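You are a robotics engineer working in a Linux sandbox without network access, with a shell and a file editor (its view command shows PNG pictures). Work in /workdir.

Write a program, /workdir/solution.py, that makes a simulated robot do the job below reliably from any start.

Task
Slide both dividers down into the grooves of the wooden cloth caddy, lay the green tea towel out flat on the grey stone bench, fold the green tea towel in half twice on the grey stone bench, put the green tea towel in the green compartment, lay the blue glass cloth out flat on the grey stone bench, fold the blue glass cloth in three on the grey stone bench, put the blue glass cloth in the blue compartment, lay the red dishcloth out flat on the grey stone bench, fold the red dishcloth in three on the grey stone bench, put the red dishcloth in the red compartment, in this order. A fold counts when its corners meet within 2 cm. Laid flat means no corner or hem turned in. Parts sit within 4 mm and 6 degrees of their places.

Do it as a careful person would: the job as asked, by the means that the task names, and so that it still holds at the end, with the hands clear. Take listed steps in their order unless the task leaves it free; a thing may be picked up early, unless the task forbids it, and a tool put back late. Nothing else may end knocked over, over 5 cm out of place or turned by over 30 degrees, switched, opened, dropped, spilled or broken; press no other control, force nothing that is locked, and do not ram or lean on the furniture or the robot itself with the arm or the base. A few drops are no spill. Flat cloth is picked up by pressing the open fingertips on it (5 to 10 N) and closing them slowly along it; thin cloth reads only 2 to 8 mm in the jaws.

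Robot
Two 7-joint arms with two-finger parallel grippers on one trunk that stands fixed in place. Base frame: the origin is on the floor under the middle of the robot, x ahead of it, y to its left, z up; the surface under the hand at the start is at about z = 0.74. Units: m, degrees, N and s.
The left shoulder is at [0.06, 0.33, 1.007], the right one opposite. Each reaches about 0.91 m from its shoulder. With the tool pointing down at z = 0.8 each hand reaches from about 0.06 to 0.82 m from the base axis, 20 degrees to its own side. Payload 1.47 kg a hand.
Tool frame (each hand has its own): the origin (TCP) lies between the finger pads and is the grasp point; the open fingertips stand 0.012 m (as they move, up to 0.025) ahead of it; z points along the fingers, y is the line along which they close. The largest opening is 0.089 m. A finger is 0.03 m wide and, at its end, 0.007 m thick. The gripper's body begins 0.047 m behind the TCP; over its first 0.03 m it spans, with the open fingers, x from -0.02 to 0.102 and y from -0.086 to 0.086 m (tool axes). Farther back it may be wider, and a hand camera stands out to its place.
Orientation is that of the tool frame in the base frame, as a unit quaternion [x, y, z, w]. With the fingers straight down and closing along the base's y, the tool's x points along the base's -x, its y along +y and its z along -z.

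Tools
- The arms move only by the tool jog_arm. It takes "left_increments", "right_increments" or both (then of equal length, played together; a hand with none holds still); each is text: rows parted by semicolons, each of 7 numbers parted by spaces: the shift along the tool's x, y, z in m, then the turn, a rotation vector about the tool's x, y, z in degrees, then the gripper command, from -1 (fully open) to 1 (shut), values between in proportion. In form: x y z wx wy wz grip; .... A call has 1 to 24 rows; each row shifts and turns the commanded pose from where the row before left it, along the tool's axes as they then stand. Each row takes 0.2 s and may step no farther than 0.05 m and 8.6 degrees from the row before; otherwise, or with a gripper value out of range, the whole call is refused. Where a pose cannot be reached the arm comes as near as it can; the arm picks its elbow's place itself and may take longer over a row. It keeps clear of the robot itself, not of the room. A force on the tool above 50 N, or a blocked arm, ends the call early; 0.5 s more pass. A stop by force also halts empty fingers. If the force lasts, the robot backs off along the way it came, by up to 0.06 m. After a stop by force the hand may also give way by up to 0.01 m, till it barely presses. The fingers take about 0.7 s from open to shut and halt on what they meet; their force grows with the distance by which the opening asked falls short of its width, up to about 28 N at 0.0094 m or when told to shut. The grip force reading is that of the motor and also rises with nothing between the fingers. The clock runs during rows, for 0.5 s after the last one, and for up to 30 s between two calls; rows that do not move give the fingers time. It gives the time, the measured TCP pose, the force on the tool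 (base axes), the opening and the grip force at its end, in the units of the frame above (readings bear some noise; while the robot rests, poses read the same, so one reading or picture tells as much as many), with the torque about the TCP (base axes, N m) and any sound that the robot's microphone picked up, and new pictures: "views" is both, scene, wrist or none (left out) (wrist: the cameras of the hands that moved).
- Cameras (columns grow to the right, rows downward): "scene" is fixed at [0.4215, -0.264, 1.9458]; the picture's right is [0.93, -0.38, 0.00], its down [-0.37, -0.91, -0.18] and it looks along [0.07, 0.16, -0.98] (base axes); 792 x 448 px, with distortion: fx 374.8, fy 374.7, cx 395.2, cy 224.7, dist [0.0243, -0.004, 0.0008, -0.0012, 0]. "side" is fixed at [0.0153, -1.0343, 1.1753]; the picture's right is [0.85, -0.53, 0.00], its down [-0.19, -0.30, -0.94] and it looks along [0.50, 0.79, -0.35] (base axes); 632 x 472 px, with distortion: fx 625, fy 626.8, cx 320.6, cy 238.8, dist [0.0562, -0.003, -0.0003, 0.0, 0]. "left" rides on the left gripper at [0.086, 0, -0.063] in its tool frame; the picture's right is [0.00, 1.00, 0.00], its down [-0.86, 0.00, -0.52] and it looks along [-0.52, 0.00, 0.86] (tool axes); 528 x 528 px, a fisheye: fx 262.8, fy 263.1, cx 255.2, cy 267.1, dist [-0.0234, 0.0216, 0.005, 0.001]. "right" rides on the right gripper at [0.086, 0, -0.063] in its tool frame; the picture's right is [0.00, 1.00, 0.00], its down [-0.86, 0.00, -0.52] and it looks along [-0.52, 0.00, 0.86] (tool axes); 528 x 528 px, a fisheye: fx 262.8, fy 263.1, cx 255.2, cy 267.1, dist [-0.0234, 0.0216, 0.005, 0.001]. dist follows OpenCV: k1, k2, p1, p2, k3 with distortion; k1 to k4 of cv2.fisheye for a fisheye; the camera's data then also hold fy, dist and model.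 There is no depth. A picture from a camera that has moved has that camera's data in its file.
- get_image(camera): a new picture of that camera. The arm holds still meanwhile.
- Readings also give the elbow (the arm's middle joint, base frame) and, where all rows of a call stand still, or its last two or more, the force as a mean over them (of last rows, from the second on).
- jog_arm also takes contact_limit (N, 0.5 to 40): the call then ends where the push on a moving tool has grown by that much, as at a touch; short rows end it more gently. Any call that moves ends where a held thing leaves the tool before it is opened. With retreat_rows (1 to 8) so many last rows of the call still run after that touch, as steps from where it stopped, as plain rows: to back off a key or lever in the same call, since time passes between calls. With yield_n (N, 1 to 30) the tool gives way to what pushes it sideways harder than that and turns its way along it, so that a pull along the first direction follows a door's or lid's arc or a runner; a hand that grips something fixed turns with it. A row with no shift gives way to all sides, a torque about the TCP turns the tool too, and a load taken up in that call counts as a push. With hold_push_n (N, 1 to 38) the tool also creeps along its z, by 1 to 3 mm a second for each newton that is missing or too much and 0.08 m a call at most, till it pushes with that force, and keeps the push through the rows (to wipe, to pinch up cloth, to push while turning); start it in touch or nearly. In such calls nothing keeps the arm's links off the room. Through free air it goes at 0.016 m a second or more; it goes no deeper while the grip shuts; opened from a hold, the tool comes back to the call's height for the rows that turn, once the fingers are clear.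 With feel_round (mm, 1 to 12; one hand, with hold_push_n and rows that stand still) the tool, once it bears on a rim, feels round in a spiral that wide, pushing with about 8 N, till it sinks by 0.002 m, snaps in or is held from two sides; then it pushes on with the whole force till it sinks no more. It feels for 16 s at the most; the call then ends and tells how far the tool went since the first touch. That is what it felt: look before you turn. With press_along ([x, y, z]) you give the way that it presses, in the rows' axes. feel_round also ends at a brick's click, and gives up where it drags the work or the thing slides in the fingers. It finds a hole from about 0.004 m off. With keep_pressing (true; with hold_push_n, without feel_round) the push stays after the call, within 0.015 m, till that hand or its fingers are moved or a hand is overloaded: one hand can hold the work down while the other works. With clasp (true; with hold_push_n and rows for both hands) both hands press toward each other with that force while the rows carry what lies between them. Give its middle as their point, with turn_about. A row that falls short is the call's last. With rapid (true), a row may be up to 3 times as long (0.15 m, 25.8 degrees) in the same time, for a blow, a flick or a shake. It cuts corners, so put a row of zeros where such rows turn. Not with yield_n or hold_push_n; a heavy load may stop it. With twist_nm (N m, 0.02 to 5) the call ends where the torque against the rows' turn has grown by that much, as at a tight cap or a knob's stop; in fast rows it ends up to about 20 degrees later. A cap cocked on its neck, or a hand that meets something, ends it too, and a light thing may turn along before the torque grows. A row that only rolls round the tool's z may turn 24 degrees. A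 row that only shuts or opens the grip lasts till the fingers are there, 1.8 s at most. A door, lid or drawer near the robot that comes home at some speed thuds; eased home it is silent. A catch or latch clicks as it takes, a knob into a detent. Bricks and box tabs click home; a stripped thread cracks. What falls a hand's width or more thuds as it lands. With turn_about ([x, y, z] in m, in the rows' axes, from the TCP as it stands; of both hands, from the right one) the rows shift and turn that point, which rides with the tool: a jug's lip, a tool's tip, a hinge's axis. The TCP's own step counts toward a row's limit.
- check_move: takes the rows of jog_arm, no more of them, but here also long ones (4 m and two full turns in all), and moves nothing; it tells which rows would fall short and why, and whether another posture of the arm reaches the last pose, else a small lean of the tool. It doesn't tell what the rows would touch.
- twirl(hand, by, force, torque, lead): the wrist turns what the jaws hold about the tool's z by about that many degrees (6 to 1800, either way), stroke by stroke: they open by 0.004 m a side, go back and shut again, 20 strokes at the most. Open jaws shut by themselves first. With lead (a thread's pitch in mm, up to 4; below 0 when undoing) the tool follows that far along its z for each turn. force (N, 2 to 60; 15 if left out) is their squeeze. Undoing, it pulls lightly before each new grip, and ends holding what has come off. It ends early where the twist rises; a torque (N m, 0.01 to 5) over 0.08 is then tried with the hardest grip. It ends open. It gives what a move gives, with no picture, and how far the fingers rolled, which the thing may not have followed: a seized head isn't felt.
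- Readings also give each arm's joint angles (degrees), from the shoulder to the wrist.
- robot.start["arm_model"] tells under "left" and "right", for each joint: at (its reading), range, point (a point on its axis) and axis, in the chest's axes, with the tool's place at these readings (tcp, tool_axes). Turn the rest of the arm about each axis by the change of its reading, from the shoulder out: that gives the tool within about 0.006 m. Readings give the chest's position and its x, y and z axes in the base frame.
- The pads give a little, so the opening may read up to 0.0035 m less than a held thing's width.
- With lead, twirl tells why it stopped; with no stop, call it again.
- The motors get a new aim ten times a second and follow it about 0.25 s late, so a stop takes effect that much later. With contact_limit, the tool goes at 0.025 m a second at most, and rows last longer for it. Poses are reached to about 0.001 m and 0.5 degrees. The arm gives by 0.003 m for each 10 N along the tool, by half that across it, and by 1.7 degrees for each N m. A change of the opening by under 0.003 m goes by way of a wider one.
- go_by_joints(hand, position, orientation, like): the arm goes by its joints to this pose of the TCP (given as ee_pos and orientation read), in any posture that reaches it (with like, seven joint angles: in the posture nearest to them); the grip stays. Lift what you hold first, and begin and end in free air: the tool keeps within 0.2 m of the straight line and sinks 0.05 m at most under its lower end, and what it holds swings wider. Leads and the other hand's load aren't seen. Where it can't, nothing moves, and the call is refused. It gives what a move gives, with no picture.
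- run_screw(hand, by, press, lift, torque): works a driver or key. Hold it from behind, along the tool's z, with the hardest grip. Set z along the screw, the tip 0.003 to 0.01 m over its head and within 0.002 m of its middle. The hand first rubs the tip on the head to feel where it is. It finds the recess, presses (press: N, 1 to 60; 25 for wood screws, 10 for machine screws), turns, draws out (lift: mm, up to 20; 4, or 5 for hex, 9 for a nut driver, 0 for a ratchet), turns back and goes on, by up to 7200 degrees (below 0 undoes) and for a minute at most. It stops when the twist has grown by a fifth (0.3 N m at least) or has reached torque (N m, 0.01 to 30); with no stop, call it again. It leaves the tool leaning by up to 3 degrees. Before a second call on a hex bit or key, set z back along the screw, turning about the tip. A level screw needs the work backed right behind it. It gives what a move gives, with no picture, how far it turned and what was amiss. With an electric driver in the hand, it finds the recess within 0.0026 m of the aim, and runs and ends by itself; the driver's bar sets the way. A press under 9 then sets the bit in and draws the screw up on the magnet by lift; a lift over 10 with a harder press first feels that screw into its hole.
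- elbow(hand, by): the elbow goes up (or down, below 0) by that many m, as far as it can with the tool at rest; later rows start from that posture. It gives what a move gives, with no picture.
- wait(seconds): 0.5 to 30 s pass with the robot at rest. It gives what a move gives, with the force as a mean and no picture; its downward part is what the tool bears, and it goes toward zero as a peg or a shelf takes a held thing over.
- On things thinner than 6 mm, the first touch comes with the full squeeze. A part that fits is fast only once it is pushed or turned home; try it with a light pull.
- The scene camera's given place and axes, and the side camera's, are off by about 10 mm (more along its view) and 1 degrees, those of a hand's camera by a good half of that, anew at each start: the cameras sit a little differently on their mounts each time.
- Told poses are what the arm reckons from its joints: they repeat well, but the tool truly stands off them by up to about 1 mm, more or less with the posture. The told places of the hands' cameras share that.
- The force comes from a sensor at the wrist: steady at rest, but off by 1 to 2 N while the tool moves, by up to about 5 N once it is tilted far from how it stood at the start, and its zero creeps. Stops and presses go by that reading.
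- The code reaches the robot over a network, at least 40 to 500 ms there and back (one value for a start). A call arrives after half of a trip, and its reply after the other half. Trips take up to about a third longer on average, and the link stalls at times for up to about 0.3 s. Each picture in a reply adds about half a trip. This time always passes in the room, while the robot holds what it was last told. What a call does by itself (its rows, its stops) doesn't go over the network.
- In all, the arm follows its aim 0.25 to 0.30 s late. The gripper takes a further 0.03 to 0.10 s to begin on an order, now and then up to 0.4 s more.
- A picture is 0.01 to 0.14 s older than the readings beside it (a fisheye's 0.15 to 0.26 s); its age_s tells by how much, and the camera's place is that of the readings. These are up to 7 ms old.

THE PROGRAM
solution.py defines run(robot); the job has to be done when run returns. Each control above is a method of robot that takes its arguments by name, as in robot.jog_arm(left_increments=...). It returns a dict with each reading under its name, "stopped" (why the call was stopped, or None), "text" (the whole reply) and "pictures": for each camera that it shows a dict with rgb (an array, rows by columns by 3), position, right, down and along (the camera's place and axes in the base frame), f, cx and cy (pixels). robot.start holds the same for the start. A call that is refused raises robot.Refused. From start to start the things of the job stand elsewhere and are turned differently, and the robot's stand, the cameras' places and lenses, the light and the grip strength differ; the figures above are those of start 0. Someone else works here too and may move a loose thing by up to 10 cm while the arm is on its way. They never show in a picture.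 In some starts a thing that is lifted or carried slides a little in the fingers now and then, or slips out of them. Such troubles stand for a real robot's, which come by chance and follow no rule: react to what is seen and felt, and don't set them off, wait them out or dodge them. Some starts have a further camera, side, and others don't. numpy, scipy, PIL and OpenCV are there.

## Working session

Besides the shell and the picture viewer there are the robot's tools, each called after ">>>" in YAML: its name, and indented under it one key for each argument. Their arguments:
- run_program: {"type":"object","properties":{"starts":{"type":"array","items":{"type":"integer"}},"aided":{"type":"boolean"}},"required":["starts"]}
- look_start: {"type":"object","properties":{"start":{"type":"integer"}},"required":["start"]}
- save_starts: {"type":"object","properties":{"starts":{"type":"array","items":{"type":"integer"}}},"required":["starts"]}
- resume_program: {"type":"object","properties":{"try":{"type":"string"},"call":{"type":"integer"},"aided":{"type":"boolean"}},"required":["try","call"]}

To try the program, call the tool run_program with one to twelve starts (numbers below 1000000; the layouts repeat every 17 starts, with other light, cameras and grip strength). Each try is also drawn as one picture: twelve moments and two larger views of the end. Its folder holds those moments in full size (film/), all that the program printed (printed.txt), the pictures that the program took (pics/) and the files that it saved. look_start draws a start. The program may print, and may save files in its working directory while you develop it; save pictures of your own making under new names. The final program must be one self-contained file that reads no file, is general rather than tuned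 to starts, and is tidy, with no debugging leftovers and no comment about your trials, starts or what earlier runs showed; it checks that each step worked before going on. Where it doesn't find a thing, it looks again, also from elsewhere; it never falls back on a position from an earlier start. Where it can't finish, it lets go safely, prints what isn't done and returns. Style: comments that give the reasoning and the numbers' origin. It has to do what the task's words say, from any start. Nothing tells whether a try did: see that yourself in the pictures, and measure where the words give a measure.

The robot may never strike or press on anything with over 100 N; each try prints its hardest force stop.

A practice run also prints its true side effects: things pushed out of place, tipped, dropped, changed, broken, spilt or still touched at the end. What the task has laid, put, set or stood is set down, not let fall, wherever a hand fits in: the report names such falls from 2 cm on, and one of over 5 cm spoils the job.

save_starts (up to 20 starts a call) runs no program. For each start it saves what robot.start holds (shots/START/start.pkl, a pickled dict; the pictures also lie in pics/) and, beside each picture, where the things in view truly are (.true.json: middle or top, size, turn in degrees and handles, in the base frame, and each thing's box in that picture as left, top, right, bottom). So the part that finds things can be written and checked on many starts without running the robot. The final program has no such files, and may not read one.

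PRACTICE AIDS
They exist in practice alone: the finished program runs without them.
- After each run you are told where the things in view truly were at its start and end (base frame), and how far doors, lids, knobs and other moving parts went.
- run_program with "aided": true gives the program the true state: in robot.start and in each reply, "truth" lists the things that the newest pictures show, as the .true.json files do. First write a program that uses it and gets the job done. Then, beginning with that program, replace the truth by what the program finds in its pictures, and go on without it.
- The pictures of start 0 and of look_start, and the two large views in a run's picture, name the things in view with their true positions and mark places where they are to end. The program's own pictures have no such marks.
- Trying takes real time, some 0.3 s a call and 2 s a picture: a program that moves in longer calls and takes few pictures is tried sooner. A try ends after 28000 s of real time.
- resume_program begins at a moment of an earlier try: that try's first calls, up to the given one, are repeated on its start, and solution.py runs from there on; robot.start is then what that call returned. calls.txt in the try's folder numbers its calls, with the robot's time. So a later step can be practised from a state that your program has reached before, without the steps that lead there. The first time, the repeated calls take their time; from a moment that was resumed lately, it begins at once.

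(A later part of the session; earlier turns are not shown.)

```bash
cd /workdir/dev; cat src/i_fold.py
```

```text
# ---------------------------------------------------------------- folding and stowing

# (part of the way, part of the height) for laying down what hangs. It starts level, to drag the foot out.
LANDING = [(np.sin(a) ** 1.3, np.cos(a) ** 1.3) for a in np.radians(np.linspace(0, 90, 9))]
ONE_HAND_TURN = 8  # turned farther by one hand, a long strip would bend


class Folder(Cloth):
    """Single layers are folded by their creases, since a hem that is carried over in a pinch stays turned back.
    A pinch from above misses lower layers, so folded cloth is taken by one end, over the bench's edge."""

    open_side = np.zeros(2)  # from the cloth's middle toward the corners that need care: the last pinched, then the loose ones
    rejected = 0

    def push(self, frame, length, width, goal, turn):
        """Slide the cloth, whose length runs along the frame, as far toward its goal as the hands can in one go.
        A long one needs both hands to turn as a whole."""
        choices = either_hand(Hold(frame.centre, frame.yaw + 90, 0.08, 90 if width > 0.1 else 30))
        if length > 0.3 and abs(turn) > ONE_HAND_TURN:
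            spots = np.array([(0.35, 0), (0.25, 0)] if width < 0.2 else [(0.35, 0), (0.25, 0.3), (0.25, -0.3), (0, 0.35)]) * [length, width]
            choices = [{h: Hold(frame.to_base(SIDE[h] * spot), frame.yaw, 0.06, 90) for h in HANDS} for spot in (*spots, *-spots)]
        for part in (1, 0.5, 0.25):
            try:
                self.place = frame.centre + part * (goal - frame.centre)
                self.work.slide(choices, frame.centre, self.place, part * turn)
                self.open_side = Frame(0, 0, part * turn).to_base(self.open_side)
                return self.see()
            except NoRoom:
                pass
        raise Trouble("the hands cannot slide it")

    def square_up(self, outline, *crease):
        """Slide the cloth till its long side runs across the lane and both hands reach the crease, and pull it square."""
        w = self.work
        pulls = 0
        for _ in range(8):
            quad, frame = Quad(outline), outline.box()[0]
            turn = wrap(90 - frame.yaw, 90 if self.long == self.short else 180)
            placed = abs(turn) < 18 and (quad.corners.min(axis=0) > [w.front + 0.01, w.lane_right() + 0.01]).all()
            poses = placed and self.crease_poses(quad, *crease)
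            if not poses:
                outline = self.push(frame, self.long, self.short, self.work_place(self.long), turn)
            elif np.ptp(quad.diagonals) > 0.007 and pulls < 3 and self.unskew(quad):
                outline, pulls = self.see(), pulls + 1
            else:
                DEV.result(self, "before", quad=quad, extra=("skew", mm(np.ptp(quad.diagonals))))  #DEV
                return poses
        raise Trouble("the hands have no room on the crease")

    def unskew(self, quad):
        """Limp cloth keeps whatever skew it has, and its corners would miss each other by as much.
        So the hands bear on the ends of the shorter diagonal and draw them apart. Tells whether they had room."""
        a, b = quad.corners[quad.diagonals.argmin()::2]
        DEV.log("UNSKEW", mm(np.diff(quad.diagonals)), "true", DEV.skew(self))  #DEV
        return any(self.work.draw_apart([a + inset * unit(b - a), b + inset * unit(a - b)], np.ptp(quad.diagonals) / 2 + 0.002)
                   for inset in (0.035, 0.06))

    def crease_poses(self, quad, part, gap):
        """How both hands pinch the line that lies this part of the way from the hem that will be lowest, and the
        direction toward that hem. Corners that have been pinched curl, and would roll in if they came beneath."""
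        near_right, far_right, far_left, near_left = quad.corners
        part, sense = (1 - part, -1) if self.open_side[0] < 0 else (part, 1)
        ends = {"right": near_right + part * (far_right - near_right), "left": near_left + part * (far_left - near_left)}
        along = unit(ends["left"] - ends["right"])
        for inset in (0.018, 0.03):
            plan = self.work.pair_plan({h: Hold(ends[h] - SIDE[h] * inset * along, bearing(along), gap, 0) for h in HANDS})
            if plan:
                DEV.log("CREASE", sense, inset, {h[0]: (round(p.yaw), round(norm(p.lean))) for h, p in plan[1].items()})  #DEV
                return plan[1], sense * across(along)
        return None

    def lay_off(self, hands, forward):
        """Let go so that what stands between the fingers topples forward."""
        w = self.work
        self.held = [w.pose(h).tip[:2] for h in hands]
        w.move({h: w.pose(h).but(gap=0.02).shifted(UP * 0.006) for h in hands})
        w.set_gap({h: 0.02 for h in hands})
        w.carry(*({h: w.pose(h).shifted(at(0.03 * forward, up)) for h in hands} for up in (0.012, 0.08)), speed=0.12)

    def halve(self, outline):
        """Lift the cloth by its long middle line, and trail it down with the halves hanging together."""
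        w = self.work
        poses, forward = self.square_up(outline, 0.515, 0.04)  # the lower half loses 8 mm in the bend
        w.pinch(poses)
        now = {h: w.pose(h) for h in HANDS}
        hang = (self.short - max(w.gathered[h] for h in HANDS)) / 2 + 0.005
        middle = (now["left"].tip[:2] + now["right"].tip[:2]) / 2
        end = (0.51 - middle[0]) * forward[0] + 0.05
        start = end - hang - 0.055

        def both(ahead, height):
            return {h: aloft(p.tip[:2] + ahead * forward, height, p.yaw, p.lean) for h, p in now.items()}

        w.carry(both(0.3 * start, hang + 0.02), both(start, hang + 0.03), speed=0.12)
        w.check_hold(HANDS)
        DEV.hanging(self, forward)  #DEV
        w.carry(*(both(start + (end - start) * ahead, 0.008 + (hang + 0.004) * up) for ahead, up in LANDING), speed=0.1)
        self.place = middle + (end - hang / 2) * forward
        self.lay_off(HANDS, forward)
        self.open_side = -forward
        outline = self.check_fold(self.long, self.short / 2)
        # The next fold will hide these corners. Hems within a finger's width of each other score under 0.18.
        a, b, c, d = Quad(outline).corners
        DEV.log("RAGGED", round(raggedness(outline, a, b, d), 3), round(raggedness(outline, d, c, a), 3))  #DEV
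        if max(raggedness(outline, a, b, d), raggedness(outline, d, c, a)) > 0.185 * self.slack():
            self.reject("the corners do not meet")
        return outline

    def take_end(self, outline, length, width, aside=0.0):
        """Push a folded cloth over the bench's edge and grip that end, aside from its middle toward the loose corners.
        Corners that hang free would spread, so if they all lie at one end, it is that one."""
        w = self.work
        y = max(w.lane_right() + width / 2 + 0.025, 0.02)
        for _ in range(6):
            frame = outline.box()[0]
            turn = wrap(180 * (self.open_side @ frame.u > 0.5) - frame.yaw)
            if abs(turn) < (ONE_HAND_TURN if length > 0.3 else 15) and abs(frame.centre[1] - y) < 0.05:
                break
            outline = self.push(frame, length, width, np.array([max(w.front + length / 2 + 0.02, 0.44), y + 0.02]), turn)
            keep = DEV.picks; DEV.result(self, "slid", outline); DEV.picks = keep  #DEV
        frame, size = outline.box()
        # It stops early, since a white hem does not show in the outline, and an end that has drooped stays so.
        goal = np.array([w.front - OVERHANG + 0.008 + size[0] / 2, y])
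        w.slide([{"left": Hold(frame.to_base([0.15 - size[0] / 2, 0]), frame.yaw, min(0.08, width - 0.03), 15)}], frame.centre, goal, -frame.yaw, stay=True)
        DEV.folder = self  #DEV
        aside *= np.sign(self.open_side[1])
        w.scoop(y + aside, self.colour)
        w.back_off(["left"])
        w.check_hold(["right"])
        # Smooth layers read 1.1 mm and 0.87 mm for each. Less is a missed layer, more a pucker.
        if abs((w.gap("right") - 0.0011) / 0.00087 - self.long * self.short / (length * width)) > 0.65 * self.slack():
            self.reject("the layers do not lie smoothly between the fingers")
        return aside

    def slack(self):
        """The checks begin stricter than the task, since an outline understates how far hidden corners miss.
        They ease a little once they have turned down several folds of the same cloth."""
        return np.clip(1 + 0.08 * (self.rejected - 3), 1, 1.4)

    def reject(self, why):
        self.rejected += 1
        raise Trouble(why)

    def halve_again(self, outline):
        """Carry one end of the strip over onto the other. Up and down at 45 degrees, the part that is
        in the air always hangs plumb, and does not pull at the part that lies."""
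        w = self.work
        self.take_end(outline, self.long, self.short / 2)
        start = w.pose("right").tip[:2]
        # Sliding bends a strip a little, so its far end is looked at again.
        w.travel({"left": w.viewpoint("left", start + [0.8 * self.long, 0.03], 0.29, 270)})
        outline = find_cloth(w.look("left"), self.colour, w)
        if outline is None:
            raise Trouble("the far end of the cloth does not show")
        far = Quad(outline).corners[1:3].mean(axis=0)
        DEV.log("FAR", mm(far - [w.front - OVERHANG + self.long + 0.004, start[1]]), "quad", mm(Quad(outline).corners - start), "true", mm(DEV.corners(self)[:, :2] - start)); DEV.draw(outline, "_far", Quad(outline).corners)  #DEV
        w.travel({"left": w.aside("left", [0, -0.1])})
        end = np.array([w.front - OVERHANG + self.long - BITE + 0.005, far[1]])  # the jaws give 5 mm back
        top = 0.5 * norm(end - start)
        way = ((0.2, 0.4, 15), (0.42, 0.85, 0), (0.58, 0.85, 0), (0.8, 0.45, -15), (0.95, 0.15, -30), (1, 0.0, -30))
        w.carry(*({"right": aloft(start + part * (end - start), 0.015 + height * top, 270, (lean, 0))} for part, height, lean in way), speed=0.1)
        w.check_hold(["right"])
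        DEV.track(self)  #DEV
        DEV.snap("right", "flip")  #DEV
        self.lay_off(["right"], unit(end - start))
        self.place, self.open_side = (start + 3 * far) / 4, np.array([1, np.sign(self.open_side[1])])
        return self.check_fold(self.long / 2, self.short / 2)

    def fold_in_three(self, outline):
        """Lift the line one third in from one hem and carry it over the other: a zigzag of three layers."""
        w = self.work
        part, gap = 2 / 3, 0.04
        poses, forward = self.square_up(outline, part, gap)
        w.pinch(poses, {h: forward for h in HANDS})
        now = {h: w.pose(h) for h in HANDS}
        way = part * self.long - 0.85 * gap  # what the jaws gather has gone that much of the way already
        # The arch stays low enough to leave the lowest third lying, and the hands draw the crease taut by 2 mm each.
        arch = [(way * (1 - np.cos(np.pi * k)) / 2, 0.003 + 0.009 * k + 0.058 * np.sin(np.pi * k)) for k in np.linspace(0.1, 1, 10)]
        w.carry(*({h: aloft(p.tip[:2] + ahead * forward + [0, 0.002 * SIDE[h]], height, p.yaw, p.lean) for h, p in now.items()}
                  for ahead, height in arch), speed=0.1)
        self.place, self.open_side = self.place + self.long / 3 * forward, np.zeros(2)
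        DEV.log("ZEND", w.force("left"), w.force("right")); DEV.snap("left", "zend"); DEV.snap("right", "zend"); DEV.log("ZTRUE", DEV.miss(self, ""))  #DEV
        self.lay_off(HANDS, forward)
        return self.check_fold(self.long, self.short / 3)

    def check_fold(self, length, width):
        """Layers that do not meet make the packet larger than one of them, or its opposite sides unlike."""
        outline = self.see()
        excess = outline.box()[1] - [length, width]
        DEV.result(self, f"fold{length*1000:.0f}x{width*1000:.0f}", outline, extra=("excess", mm(excess), "wavy", round(waviness(outline.dye, outline.mask), 1)))  #DEV
        taper = np.abs(np.subtract(*Quad(outline).lengths.reshape(2, 2))).max()
        if max(np.abs(excess).max() / 0.021, taper / 0.0145, waviness(outline.dye, outline.mask) / 16) > self.slack():
            self.reject("the fold came out crooked")
        return outline

    def fold(self, outline):
        self.open_side = np.mean([outline.centre, *self.held], axis=0) - outline.centre
        return self.halve_again(self.halve(outline)) if self.colour == "green" else self.fold_in_three(outline)

    def stow(self, outline):
        """Let the packet hang by one end, and draw it down into its compartment."""
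        w = self.work
        length, width = (self.long / 2, self.short / 2) if self.colour == "green" else (self.long, self.short / 3)
        self.in_compartment()
        aside = self.take_end(outline, length, width, 0.018)
        w.travel({"left": w.aside("left", [0, -0.1])})
        hang = length - BITE
        tip = w.pose("right").tip[:2]
        w.carry(*({"right": aloft(tip + [ahead * hang, 0], up * (hang + 0.08), 270, (lean, 0))}
                  for ahead, up, lean in ((0.08, 0.2, 30), (0.3, 0.5, 10), (0.7, 0.75, 0), (0.8, 1, 0))), speed=0.12)
        w.check_hold(["right"])
        DEV.track(self)  #DEV
        goal = w.caddy.to_base([0, COMPARTMENTS[self.colour][0]])
        inward = w.caddy.u * -np.sign(w.caddy.u @ [0.5, 1])
        yaw = 225 + wrap(bearing(inward) + 90 - 225, 180)
        goal = goal - 0.7 * aside * heading(yaw)

        def along(ahead, height, lean=0.0):
            return {"right": aloft(goal + ahead * inward, height, yaw, -lean * inward)}

        # A foot that lands upright is run over and tucked in. One that is drawn in over the rim can only trail.
        wall, end = -CADDY_HALF[0], hang - length / 2 - 0.007
        w.carry(along(wall - 0.03, hang + 0.08), along(wall - 0.03, hang + 0.02), speed=0.15)
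        DEV.track(self)  #DEV
        w.carry(along(wall + 0.045, hang - 0.005), along(wall + 0.07, hang - 0.09, 10), along(end - 0.03, 0.04, 28), along(end, 0.028, 33), speed=0.1)
        w.check_hold(["right"])
        DEV.snap("right", "laid"); DEV.track(self)  #DEV
        w.slip_out(inward)
        lines, wavy = self.in_compartment()
        DEV.stowed(self, lines); DEV.log("WAVY", round(wavy))  #DEV
        # The outermost white line may lie one stripe, 30 mm, in from each edge.
        excess = np.ptp(np.percentile(lines, [1, 99], axis=0), axis=0) - [length, width] if len(lines) > 300 else -np.ones(2)
        if excess.min() < -0.05 or excess.max() > 0.025 or wavy > 13.5 * self.slack():
            self.reject("it does not lie folded in its compartment")
```

```bash
cd /workdir/dev; cat fake2.py; cat src/h_cloth.py
```

```text
"""dry run with made-up cloth shapes: python3 fake2.py LAYOUT"""
import sys,os,types,time,numpy as np,cv2
from fake import Fake
import tools
L=int(sys.argv[1]); T=tools.truth(L); g=lambda t:list(t.get('centre') or t.get('middle') or t.get('top'))[:2]
os.makedirs(f'/tmp/fk{L}',exist_ok=True); os.chdir(f'/tmp/fk{L}'); time.sleep=lambda t:0
M=types.ModuleType('m'); exec(compile(open('/tmp/drysol.py').read(),'/tmp/drysol.py','exec'),M.__dict__)
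M.Folder.reject=lambda s,why:None
WALL=dict(zip(range(17),[.544,.544,.544,.544,.594,.594,.494,.544,.544,.544,.544,.494,.494,.594,.494,.494,.544]))
def survey(w):
    c=T['wooden cloth caddy'][0]; w.caddy=M.Frame(*g(c),c[[x for x in c if 'turn' in x or 'yaw' in x][0]]); f=g(T['grey stone bench'][0])[0]-.282
    for h in M.HANDS: w.swing(h,w.rest(h))
    w.front,w.back,w.left_wall=f+.003,f+.554,WALL[L]-.008
M.Workplace.survey=survey
class V:
    def __init__(s,poly,col): s.poly,s.col,s.position=np.array(poly),col,np.array([.5,.2,1.1])
    def sees(s,p): return np.ones(p.shape[:-1],bool)
    def sample(s,p):
        im=np.full(p.shape,120,np.uint8); cv2.fillPoly(im,[np.round((s.poly-p[0,0,:2])*1000).astype(np.int32)[:,::-1].copy()],s.col); return im.astype(np.float32)
def rect(c,a,b,yaw): return M.Frame(*c,yaw).to_base(M.CORNERS*[a/2,b/2])
rng=np.random.default_rng(int(sys.argv[2]) if len(sys.argv)>2 else 0)
def see(c):
    w=c.work
    if c.place is None: c.place=np.array([.5,.3])
    w.look_down(c.place,.31); fr=sys._getframe(1); caller=fr.f_code.co_name; v=fr.f_locals
    c.k=getattr(c,'k',-1)+1 if caller in('lay_flat','park','sweep_out') else 0
    if caller in('lay_flat','park','sweep_out'):
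        if c.k==0: P=np.array(g([v for k,v in T.items() if k.startswith(c.colour) and 'comp' not in k][0][0]))+[[-.06,-.07],[.05,-.03],[.06,.03],[0,.06],[-.05,.03]]
        elif c.k==1: P=c.place+np.array([[-.14,-.08],[0,-.11],[.14,.07],[-.08,.07]])
        else:
            P=rect(c.place,c.short,c.long,rng.uniform(-15,15) if c.k<4 else rng.uniform(-90,90))
            if c.k<4: P=np.roll(P,rng.integers(4),axis=0); P=np.vstack([P[0]+.03*M.unit(P[3]-P[0]),P[0]+.03*M.unit(P[1]-P[0]),P[1:]])
    elif caller=='square_up': P=rect(c.place,c.short,c.long,3)
    elif caller=='push': P=rect(c.place,v['length'],v['width'],v['frame'].yaw+v['part']*v['turn'])
    else: P=rect(c.place,v['length'],v['width'],rng.uniform(-3,3)+90*(v['length']>.2))
    if len(P)==4 and np.ptp(P,axis=0).min()>.2 and caller!='square_up': P=P+np.outer(P[:,0]-P[:,0].mean(),[0,rng.choice([-.05,.05])])
    o=M.Outline(V(P,{'red':(160,50,50),'green':(50,130,60),'blue':(50,70,160)}[c.colour]),c.colour,np.array(P),lambda g:True); c.place=o.centre; return o
def clear_lane(w,c,others):
    w.lane_views()
    if not hasattr(c,'k'): [o.park() for o in others]
    else: c.fetch(); c.k=0
M.clear_lane=clear_lane
def fc(v,col,w,anywhere=False):
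    if anywhere: return None
    P=rect([w.front+.18,w.pose('right').p[1]],.36,.135,0); return M.Outline(V(P,(50,130,60)),col,np.array(P),lambda g:True)
M.find_cloth=fc; M.waviness=lambda *a:5.
def inc(c):
    c.work.look_right(c.work.caddy.to_base([0,M.COMPARTMENTS[c.colour][0]]),.27); return rng.uniform(-.5,.5,size=(400,2))*([.19,.13] if c.colour=='green' else [.24,.08])+[0,M.COMPARTMENTS[c.colour][0]]
M.Cloth.in_compartment=lambda s:(inc(s),5.0)
M.Dividers.set_both=lambda s:None
M.Dev.stowed=lambda s,c,x:s.log("RESULT stowed",s.picks)
M.Dev.snaps=False; M.Hands.overhang=lambda *a:.025
M.Cloth.see=see
M.Dev.cloth=lambda s,c:{'own_corners':[[.3,0,.74],[.55,0,.74],[.55,.3,.74],[.3,.3,.74]],'lies_open':0}
F=Fake(9,34+L%9); F.start=tools.start(L); F.r.update({k:v for k,v in F.start.items() if k!='pictures'}); F.r['text']=''; F.n=200
M.run(F)
# ---------------------------------------------------------------- laying a cloth flat

TIME_LIMIT = 9000  # s on the robot's clock; five times what the job takes when little has to be done over


class Lost(Trouble):
    """The cloth is not in the lane."""


class Cloth:
    def __init__(self, work, colour, parking_y):
        self.work, self.colour = work, colour
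        self.long, self.short = CLOTH_SIZE[colour]
        self.diagonal = float(np.hypot(self.long, self.short))
        self.place = None  # where it is in the lane
        self.parking_y = parking_y
        self.held = []  # where the hands last let go of it

    def shows_in_lane(self, view):
        outline = find_cloth(view, self.colour, self.work)
        if outline is None or outline.centre[1] < self.work.lane_right() - 0.03:
            return None
        self.place = (outline.rim.min(axis=0) + outline.rim.max(axis=0)) / 2
        return outline

    def see(self):
        w = self.work
        if w.read["time_s"] > TIME_LIMIT:
            raise TimeoutError("it takes too long")
        for height in (0.31, 0.33, 0.36, 0.4):
            outline = self.shows_in_lane(w.look_down(self.place, height))
            if outline and (outline.whole or height == 0.4):
                return outline
            if not outline and not any(self.shows_in_lane(view) for view in w.lane_views()):
                break
        raise Lost("the cloth was not found")

    def work_place(self, width):
        """Where the middle of something this wide is best put for both hands to work on it."""
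        return np.array([max(self.work.front + 0.26, 0.51), self.work.lane_middle(width)])

    def was_held(self, xy):
        return any(norm(xy - spot) < 0.06 for spot in self.held)

    def lay_flat(self):
        """Hanging and trailing opens the heap, but the cloth remembers its creases, and small flaps
        stay turned in. Those on top are swept out; those beneath come on top when it is turned over."""
        best, stalls, turned_over = 0.0, 0, False
        for cycle in range(24):
            try:
                outline = self.see()
                spread = Spread(outline)
                DEV.state(self, outline, spread)  #DEV
                if spread.opened:
                    outline, spread = self.sweep_out(outline, spread)
                # One that is flat from the outset could not be folded where it lay.
                if spread.flat and cycle > 0:
                    return outline
                stalls, best = (0, spread.fill) if spread.fill > best + 0.03 else (stalls + 1, best)
                turned_over = not turned_over and (stalls == 3 or spread.fill > (0.88 if stalls else 0.93))
                # The ends of a crease look like corners, but hanging by them leaves the cloth doubled.
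                shun = 1.0 if spread.fill < 0.62 and (stalls or cycle == 0) else 0.2
                if stalls > 4 or not self.lay_by_two(outline, turned_over and not spread.flat, shun):
                    self.lay_by_one(outline.tips)
                    best = 0.0
            except Lost:
                raise
            except Trouble as trouble:
                DEV.log("TROUBLE", trouble)  #DEV
                self.work.put_down()
                turned_over = False
        raise Trouble("it would not lie flat")

    def sweep_out(self, outline, spread):
        """Sweep toward the corners of the hems that are too short, for as long as that helps."""
        def merit():
            return spread.fill - np.maximum(spread.short, 0).sum() - spread.blunt.sum()

        best, in_vain = merit(), []
        for _ in range(10):
            options = []
            for i in range(4):
                for j, direction in (((i + 1) % 4, unit(spread.hems[i])), (i, -unit(spread.hems[i]))):
                    lack = (spread.corners[j] - spread.shown[j]) @ direction
                    need = max(spread.short[i], 1.5 * spread.blunt[j])
                    alike = [norm(xy - spread.shown[j]) < 0.1 for xy, way in in_vain if way @ direction > 0.7]
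                    other = (2 * i + 1 - j) % 4
                    # A crease across the hem's other corner explains why it is short.
                    blameless = spread.angles[other] > 115 and spread.angles[j] < 100 and spread.short[i - 2] < 0.012 and spread.blunt[j] < 0.006
                    if need > 0.009 and not any(alike) and (self.was_held(spread.shown[j]) or not blameless):
                        rank = need * (1 + self.was_held(spread.shown[j])) + 0.5 * lack + 2 * spread.blunt[j]
                        options.append((rank / (1 + 2 * len(alike)), j, other, direction, min(max(need, lack), 0.09)))
            if spread.flat or not spread.opened or not options or len(in_vain) == 3:
                break
            _, j, other, direction, depth = max(options, key=lambda option: option[0])
            in_vain.append((spread.shown[j], direction))
            if self.sweep(outline, spread.shown[j], spread.shown[other], direction, depth):
                outline = self.see()
                spread = Spread(outline)
                DEV.state(self, outline, spread)  #DEV
            if merit() > best + 0.012:
                best, in_vain = merit(), []
        return outline, spread

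    def sweep(self, outline, corner, far_corner, direction, depth):
        """One hand holds the far end of a hem down, while the other grazes along it and off its corner.
        That unrolls a flap and drives out ridges. Across the weave the cloth would only be pulled askew."""
        w = self.work
        inward = across(direction) * np.sign(across(direction) @ (outline.centre - corner))
        start = outline.nearest(corner - (depth + 0.03) * direction - 0.03 * inward) + 0.018 * inward
        way = ((corner - start) @ direction + depth + 0.006) * direction
        end = np.clip(start + way, [0.29, w.lane_right() + 0.035], [w.back - 0.055, w.left_wall - 0.065])
        shift = end - start - way
        if norm(shift) > 0.012:
            spot = outline.centre + 0.06 * unit(shift)
            w.slide(either_hand(Hold(spot, bearing(shift), 0.08, 90)), spot, spot + shift)
            start, far_corner, self.place = start + shift, far_corner + shift, self.place + shift
            w.hover(self.place)
        anchor = far_corner + 0.04 * direction + 0.025 * inward
        for spot in (anchor, (2 * anchor + start) / 3 + 0.04 * inward, anchor + 0.1 * inward):
            holds = Hold(start, bearing(direction) + 90, 0.012, 45, way=end - start), Hold(spot, bearing(direction), 0.025, 90)
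            plans = [(*plan, hand) for hand in HANDS for plan in [w.pair_plan(dict(zip((hand, OTHER[hand]), holds)))] if plan]
            if plans:
                break
        else:
            DEV.log("SWEEP none", start, end)  #DEV
            return False
        _, poses, hand = min(plans, key=lambda plan: plan[0])
        w.touch_down(poses, 5, rows=8)
        grazing = w.pose(hand).shifted(UP * 0.002)
        w.go(hand, grazing)
        first = w.force(hand)  #DEV
        for part in (0.35, 0.7, 1) if hand == "left" and direction[1] > 0.5 else (1,):
            w.mind_elbow()
            if w.go(hand, grazing.shifted(at(part * (end - start), 0)), contact_limit=8):
                break
        DEV.log("SWEEP", hand[0], mm(depth), DEV.picks, "pitch", round(poses[hand].lean @ direction), "F", first[2], "anchor", w.force(OTHER[hand]), w.read["stopped"]); DEV.picks = {}; DEV.arrow = (start, end)  #DEV
        w.back_off(HANDS)
        return True

    def take_tip(self, hand, tips):
        """Pinch the likeliest corner that this hand reaches; gives the corner's bearing less the hand's yaw."""
        w = self.work
        options = [(0.12 * cost - tip.trust, pose, tip) for tip in tips
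                   if tip.xy[0] > w.front + 0.012 and corner_hold(tip).xy[0] > w.front + 0.025
                   for cost, pose in w.pinch_poses(hand, corner_hold(tip, 45))[:1]]
        if not options:
            return None
        _, pose, tip = min(options, key=lambda option: option[0])
        DEV.log("ONE", hand, tip.xy, round(tip.trust, 2))  #DEV
        w.travel({OTHER[hand]: w.aside(OTHER[hand], tip.xy)})
        w.pinch({hand: pose})
        return tip.outward - pose.yaw

    def lay_by_one(self, tips):
        """Hung from any point and drawn across the lane, a cloth trails one of its own corners."""
        w = self.work
        offset = self.take_tip("left", tips)
        if offset is None:
            raise Trouble("no edge of the cloth is within reach")
        length, y = self.diagonal - 0.045, w.lane_middle(0.2)
        start = np.array([w.front + 0.09, y])
        end = np.array([w.back - 0.08, min(y + 0.7 * length, w.left_wall - 0.13)])
        end = start + unit(end - start) * min(norm(end - start), length + 0.12)
        here = w.pose("left")
        yaw = min(w.yaws("left", (start + end) / 2, bearing(end - start) - offset + 180, 360, -6), key=lambda y: abs(y - here.yaw))
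        w.carry({"left": aloft(here.tip[:2] + 0.15 * (start - here.tip[:2]), 0.6 * length, here.yaw + 0.4 * (yaw - here.yaw))},
                {"left": aloft(start, length + 0.04, yaw)})
        w.check_hold(["left"])
        self.place = (start + end) / 2
        w.trail(lambda xy, height: {"left": aloft(xy, height, yaw)}, length, start, end)
        self.held = []
        w.let_go(["left"])

    def lay_by_two(self, outline, turn_over, shun):
        """Hang the cloth between both hands, draw it taut and lay it down. Tells whether two tips lent themselves to it."""
        w = self.work
        tips = [t for t in outline.tips if t.xy[0] > w.front + 0.008 and corner_hold(t).xy[0] > w.front + 0.022]
        pairs = []
        for left in tips:
            for right in tips:
                line = left.xy - right.xy
                if 0.11 < norm(line) < self.diagonal - 0.05 and abs(wrap(bearing(line) - 90)) < 115:
                    behind = np.mean((outline.inside - right.xy) @ across(unit(line)) < 0)
                    # Best are two open corners with a whole hem between them, and all the cloth on one
                    # side of it. What was held last time cannot have fallen open, so it is left to hang now.
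                    hem = max(np.exp(-((norm(line) - side) / 0.025) ** 2) for side in (self.long, self.short))
                    merit = (sum(t.trust + 0.6 * t.clean - shun * self.was_held(t.xy) for t in (left, right))
                             + 0.5 * hem * min(left.clean, right.clean) + 0.5 * norm(line) / self.long
                             - 2 * min(behind, 1 - behind) + 0.1 * behind)
                    pairs.append((merit, {"left": left, "right": right}, 1.0 if behind > 0.5 else -1.0))
        plans = []
        for merit, pair, body in sorted(pairs, key=lambda p: -p[0])[:8]:
            turn = wrap(90 - bearing(pair["left"].xy - pair["right"].xy))
            # In the air each corner shall point as it will on the bench.
            turns = {h: turn + np.clip(wrap(bearing([-body, SIDE[h]]) - pair[h].outward - turn), -50, 50) for h in HANDS}
            plan = w.pair_plan({h: corner_hold(pair[h], way=-0.018 * SIDE[h] * heading(90 - turn)) for h in HANDS}, lambda h, pose: max(
                abs(pose.yaw + turns[h] - w.middle_yaw(h, [0.45, w.lane_middle(self.long) + SIDE[h] * self.long / 2])) - 140, 0) / 12)
            if plan:
                plans.append((merit - 0.05 * plan[0], plan[1], turns, turn, body, pair))
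        if not plans or max(p[0] for p in plans) < 0.9:
            return False
        merit, poses, turns, turn, body, pair = max(plans, key=lambda p: p[0])
        DEV.log("TWO", round(merit, 2), [(t.xy, round(t.trust, 2), round(t.clean, 2)) for t in pair.values()], "turn", round(turn), "body", body, "over", turn_over)  #DEV
        self.held = [t.xy for t in pair.values()]
        w.pinch(poses, {h: -SIDE[h] * heading(90 - turn) for h in HANDS})
        held = np.array([w.pose(h).tip[:2] for h in HANDS])
        span = norm(held[0] - held[1]) - 0.004

        def both(centre, height, part=1.0):
            half = heading(90 - turn * (1 - part)) * span / 2
            return {h: aloft(centre + SIDE[h] * half, height, poses[h].yaw + part * turns[h]) for h in HANDS}

        def run(length):
            near = np.clip(w.back - 0.23 - length, w.front + 0.06, max(w.front + 0.06, 0.34))
            ends = np.array([[min(near + length + 0.16, w.back - 0.07), 0], [near, 0]]) + [0, w.lane_middle(self.long)]
            return ends if (body > 0) != turn_over else ends[::-1]

        # A corner leaves the jaws level, so the cloth hangs 45 mm less than it is long.
        length = self.short - 0.045
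        origin, start = held.mean(axis=0), run(length)[0]
        w.carry(*(both(origin + part * (start - origin), (length + 0.045) * min(1, 0.25 + 1.2 * part), part)
                  for part in np.linspace(0.1, 1, 6)))
        w.check_hold(HANDS)
        span = max(self.long + 0.01, span + 0.02)
        w.carry(both(start, length + 0.045), contact_limit=3)
        span = norm(w.pose("left").tip - w.pose("right").tip) - 0.008
        DEV.log("SPAN", round(span + 0.008, 3))  #DEV
        if span < self.long - 0.09 or min(t.trust for t in pair.values()) < 0.5:
            length = self.long - 0.03
        start, end = run(length)
        w.carry(both(start, length + 0.045))
        self.place = (start + 2 * end) / 3
        w.trail(both, length, start, end)
        self.held = [w.pose(h).tip[:2] for h in HANDS]
        w.let_go(HANDS) if turn_over else w.smooth_off(HANDS, {h: (0, -SIDE[h]) for h in HANDS})
        return True

    def unhook(self, other):
        """Part two cloths that cling together: pinch them on either side of where they meet, and pull."""
        w = self.work
        view = w.look_down((self.place + other.place) / 2, 0.36)
        outlines = [cloth.shows_in_lane(view) for cloth in (self, other)]
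        if not all(outlines):
            return
        joint = outlines[0].nearest(outlines[1].nearest(outlines[0].centre))
        for reaches in itertools.product((0.07, 0.12, 0.03), repeat=2):
            spots = [joint + reach * unit(o.centre - joint) for o, reach in zip(outlines, reaches)]
            spots = [o.inside[np.linalg.norm(o.inside - spot, axis=1).argsort()[:30]].mean(axis=0) for o, spot in zip(outlines, spots)]
            plan = w.apart_plan(spots, 0.14, 0.04)
            if plan:
                DEV.log("UNHOOK", joint, spots)  #DEV
                w.pinch(plan[0])
                w.carry({h: w.pose(h).shifted(at(plan[1][h], 0.012)) for h in HANDS}, contact_limit=20)
                DEV.log("UNHOOK end", w.read["stopped"], [(w.force(h), w.gap(h)) for h in HANDS]); DEV.snap("left", "unhook"); DEV.snap("right", "unhook")  #DEV
                return w.let_go(HANDS)

    def lone_tips(self, outline):
        """The tips at which no other cloth lies, if there are any. Cloths that are pinched together cling."""
        others = [find_cloth(outline.view, colour, self.work) for colour in CLOTH_SIZE if colour != self.colour]
        return [tip for tip in outline.tips
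                if all(np.linalg.norm(other.inside - tip.xy, axis=1).min() > 0.035 for other in others if other)] or outline.tips

    def park(self):
        """Clear the lane: put the cloth on the free bench beyond the tray, with one corner trailing."""
        for _ in range(4):
            tips = self.lone_tips(self.see())
            if self.take_tip("right", tips) is not None:
                return self.ferry(*(np.array([self.work.front + x, self.parking_y]) for x in (0.27, 0.12)), 150)
            self.lay_by_one(tips)
        raise Trouble("the right hand does not reach it")

    def fetch(self):
        """Bring the cloth into the lane from where it waits, or from wherever it has fallen."""
        w = self.work
        for spot in ([w.front + 0.2, self.parking_y], w.caddy.centre, *([w.front + 0.25, y] for y in (-0.6, -0.85, -1.05))):
            outline = find_cloth(w.look_right(np.array(spot)), self.colour, w, anywhere=True)
            if outline and norm(outline.centre - spot) > 0.09:
                outline = find_cloth(w.look_right(outline.centre), self.colour, w, anywhere=True)
            if outline:
                tips = [t for t in self.lone_tips(outline) if w.free_floor(t.xy[None])[0] > 0.045 and w.from_caddy(at(t.xy, 0)[None])[0] > 0]
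                if self.take_tip("right", tips) is None:
                    self.take_anywhere(outline.inside)
                break
        else:
            self.take_anywhere(w.caddy.to_base(self.in_compartment()[0]))
        self.ferry(np.array([w.front + 0.38, w.lane_right() + 0.15]), np.array([w.front + 0.1, w.lane_right() + 0.31]), 200)
        self.held = []

    def take_anywhere(self, points):
        """Pinch a cloth that lies on or in something: at one of its points, with a free floor beneath."""
        w = self.work
        if len(points) < 50:
            raise Trouble("the cloth is nowhere on the bench")
        merit = np.minimum(w.free_floor(points), 0.045) - 0.1 * np.linalg.norm(points - points.mean(axis=0), axis=1)
        for spot in points[np.argsort(-merit)[:400:20]]:
            floor = BENCH_Z if w.from_caddy(at(spot, 0)[None])[0] > 0 else CADDY_FLOOR
            for _, pose in w.pinch_poses("right", Hold(spot, w.caddy.yaw + 90, 0.04, 45, floor))[:1]:
                DEV.log("ONE anywhere", spot)  #DEV
                return w.pinch({"right": pose})
        raise Trouble("the cloth lies out of reach")

    def in_compartment(self):
        """The cloth's white lines over the floor of its own colour, as points in the caddy's axes, and their waviness."""
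        w = self.work
        middle, width = COMPARTMENTS[self.colour]
        for _ in range(3):
            before = w.caddy
            view = w.look_right(before.to_base([0, middle]), 0.27)
            w.see_caddy(view.picture)
            if w.caddy.apart(before) < 0.02:
                break
        grid = Grid((-0.14, middle - width / 2 + 0.004), (0.14, middle + width / 2 - 0.004), 0, 0.001)
        rgb = view.sample(at(w.caddy.to_base(grid.xy), CADDY_FLOOR + 0.005))
        weakest = rgb.min(axis=-1)
        white = (weakest > 1.6 * np.percentile(weakest, 40) + 8) & (woodiness(rgb) < 0.12)
        lines = grid.xy[::2, ::2][white[::2, ::2]]
        if len(lines) < 300:
            return lines, 0.0
        low, high = np.percentile(lines, [1, 99], axis=0)
        return lines, waviness(tint(cv2.GaussianBlur(rgb, (0, 0), 1.0), self.colour), ((grid.xy > low) & (grid.xy < high)).all(axis=-1))

    def ferry(self, start, end, yaw):
        """Take the cloth that the right hand has pinched over the caddy, and trail it from start to end."""
        w = self.work
        here, length = w.pose("right"), self.diagonal - 0.045
        # Straight up first, so that it drags no neighbour along.
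        lifted = here.tip[:2] + 0.05 * unit(w.shoulder["right"][:2] - here.tip[:2])
        lifted[0] = max(lifted[0], w.front + 0.12)
        w.carry({"right": aloft(lifted, length + 0.02, (here.yaw + yaw) / 2)})
        w.check_hold(["right"])
        w.carry(*({"right": aloft(xy, length + 0.09, yaw)} for xy in (lifted + 0.1 * (start - lifted), start)))
        self.place = (start + end) / 2
        w.trail(lambda xy, height: {"right": aloft(xy, height, yaw)}, length, start, end)
        w.let_go(["right"])
        w.rise("right", 0.95)
```

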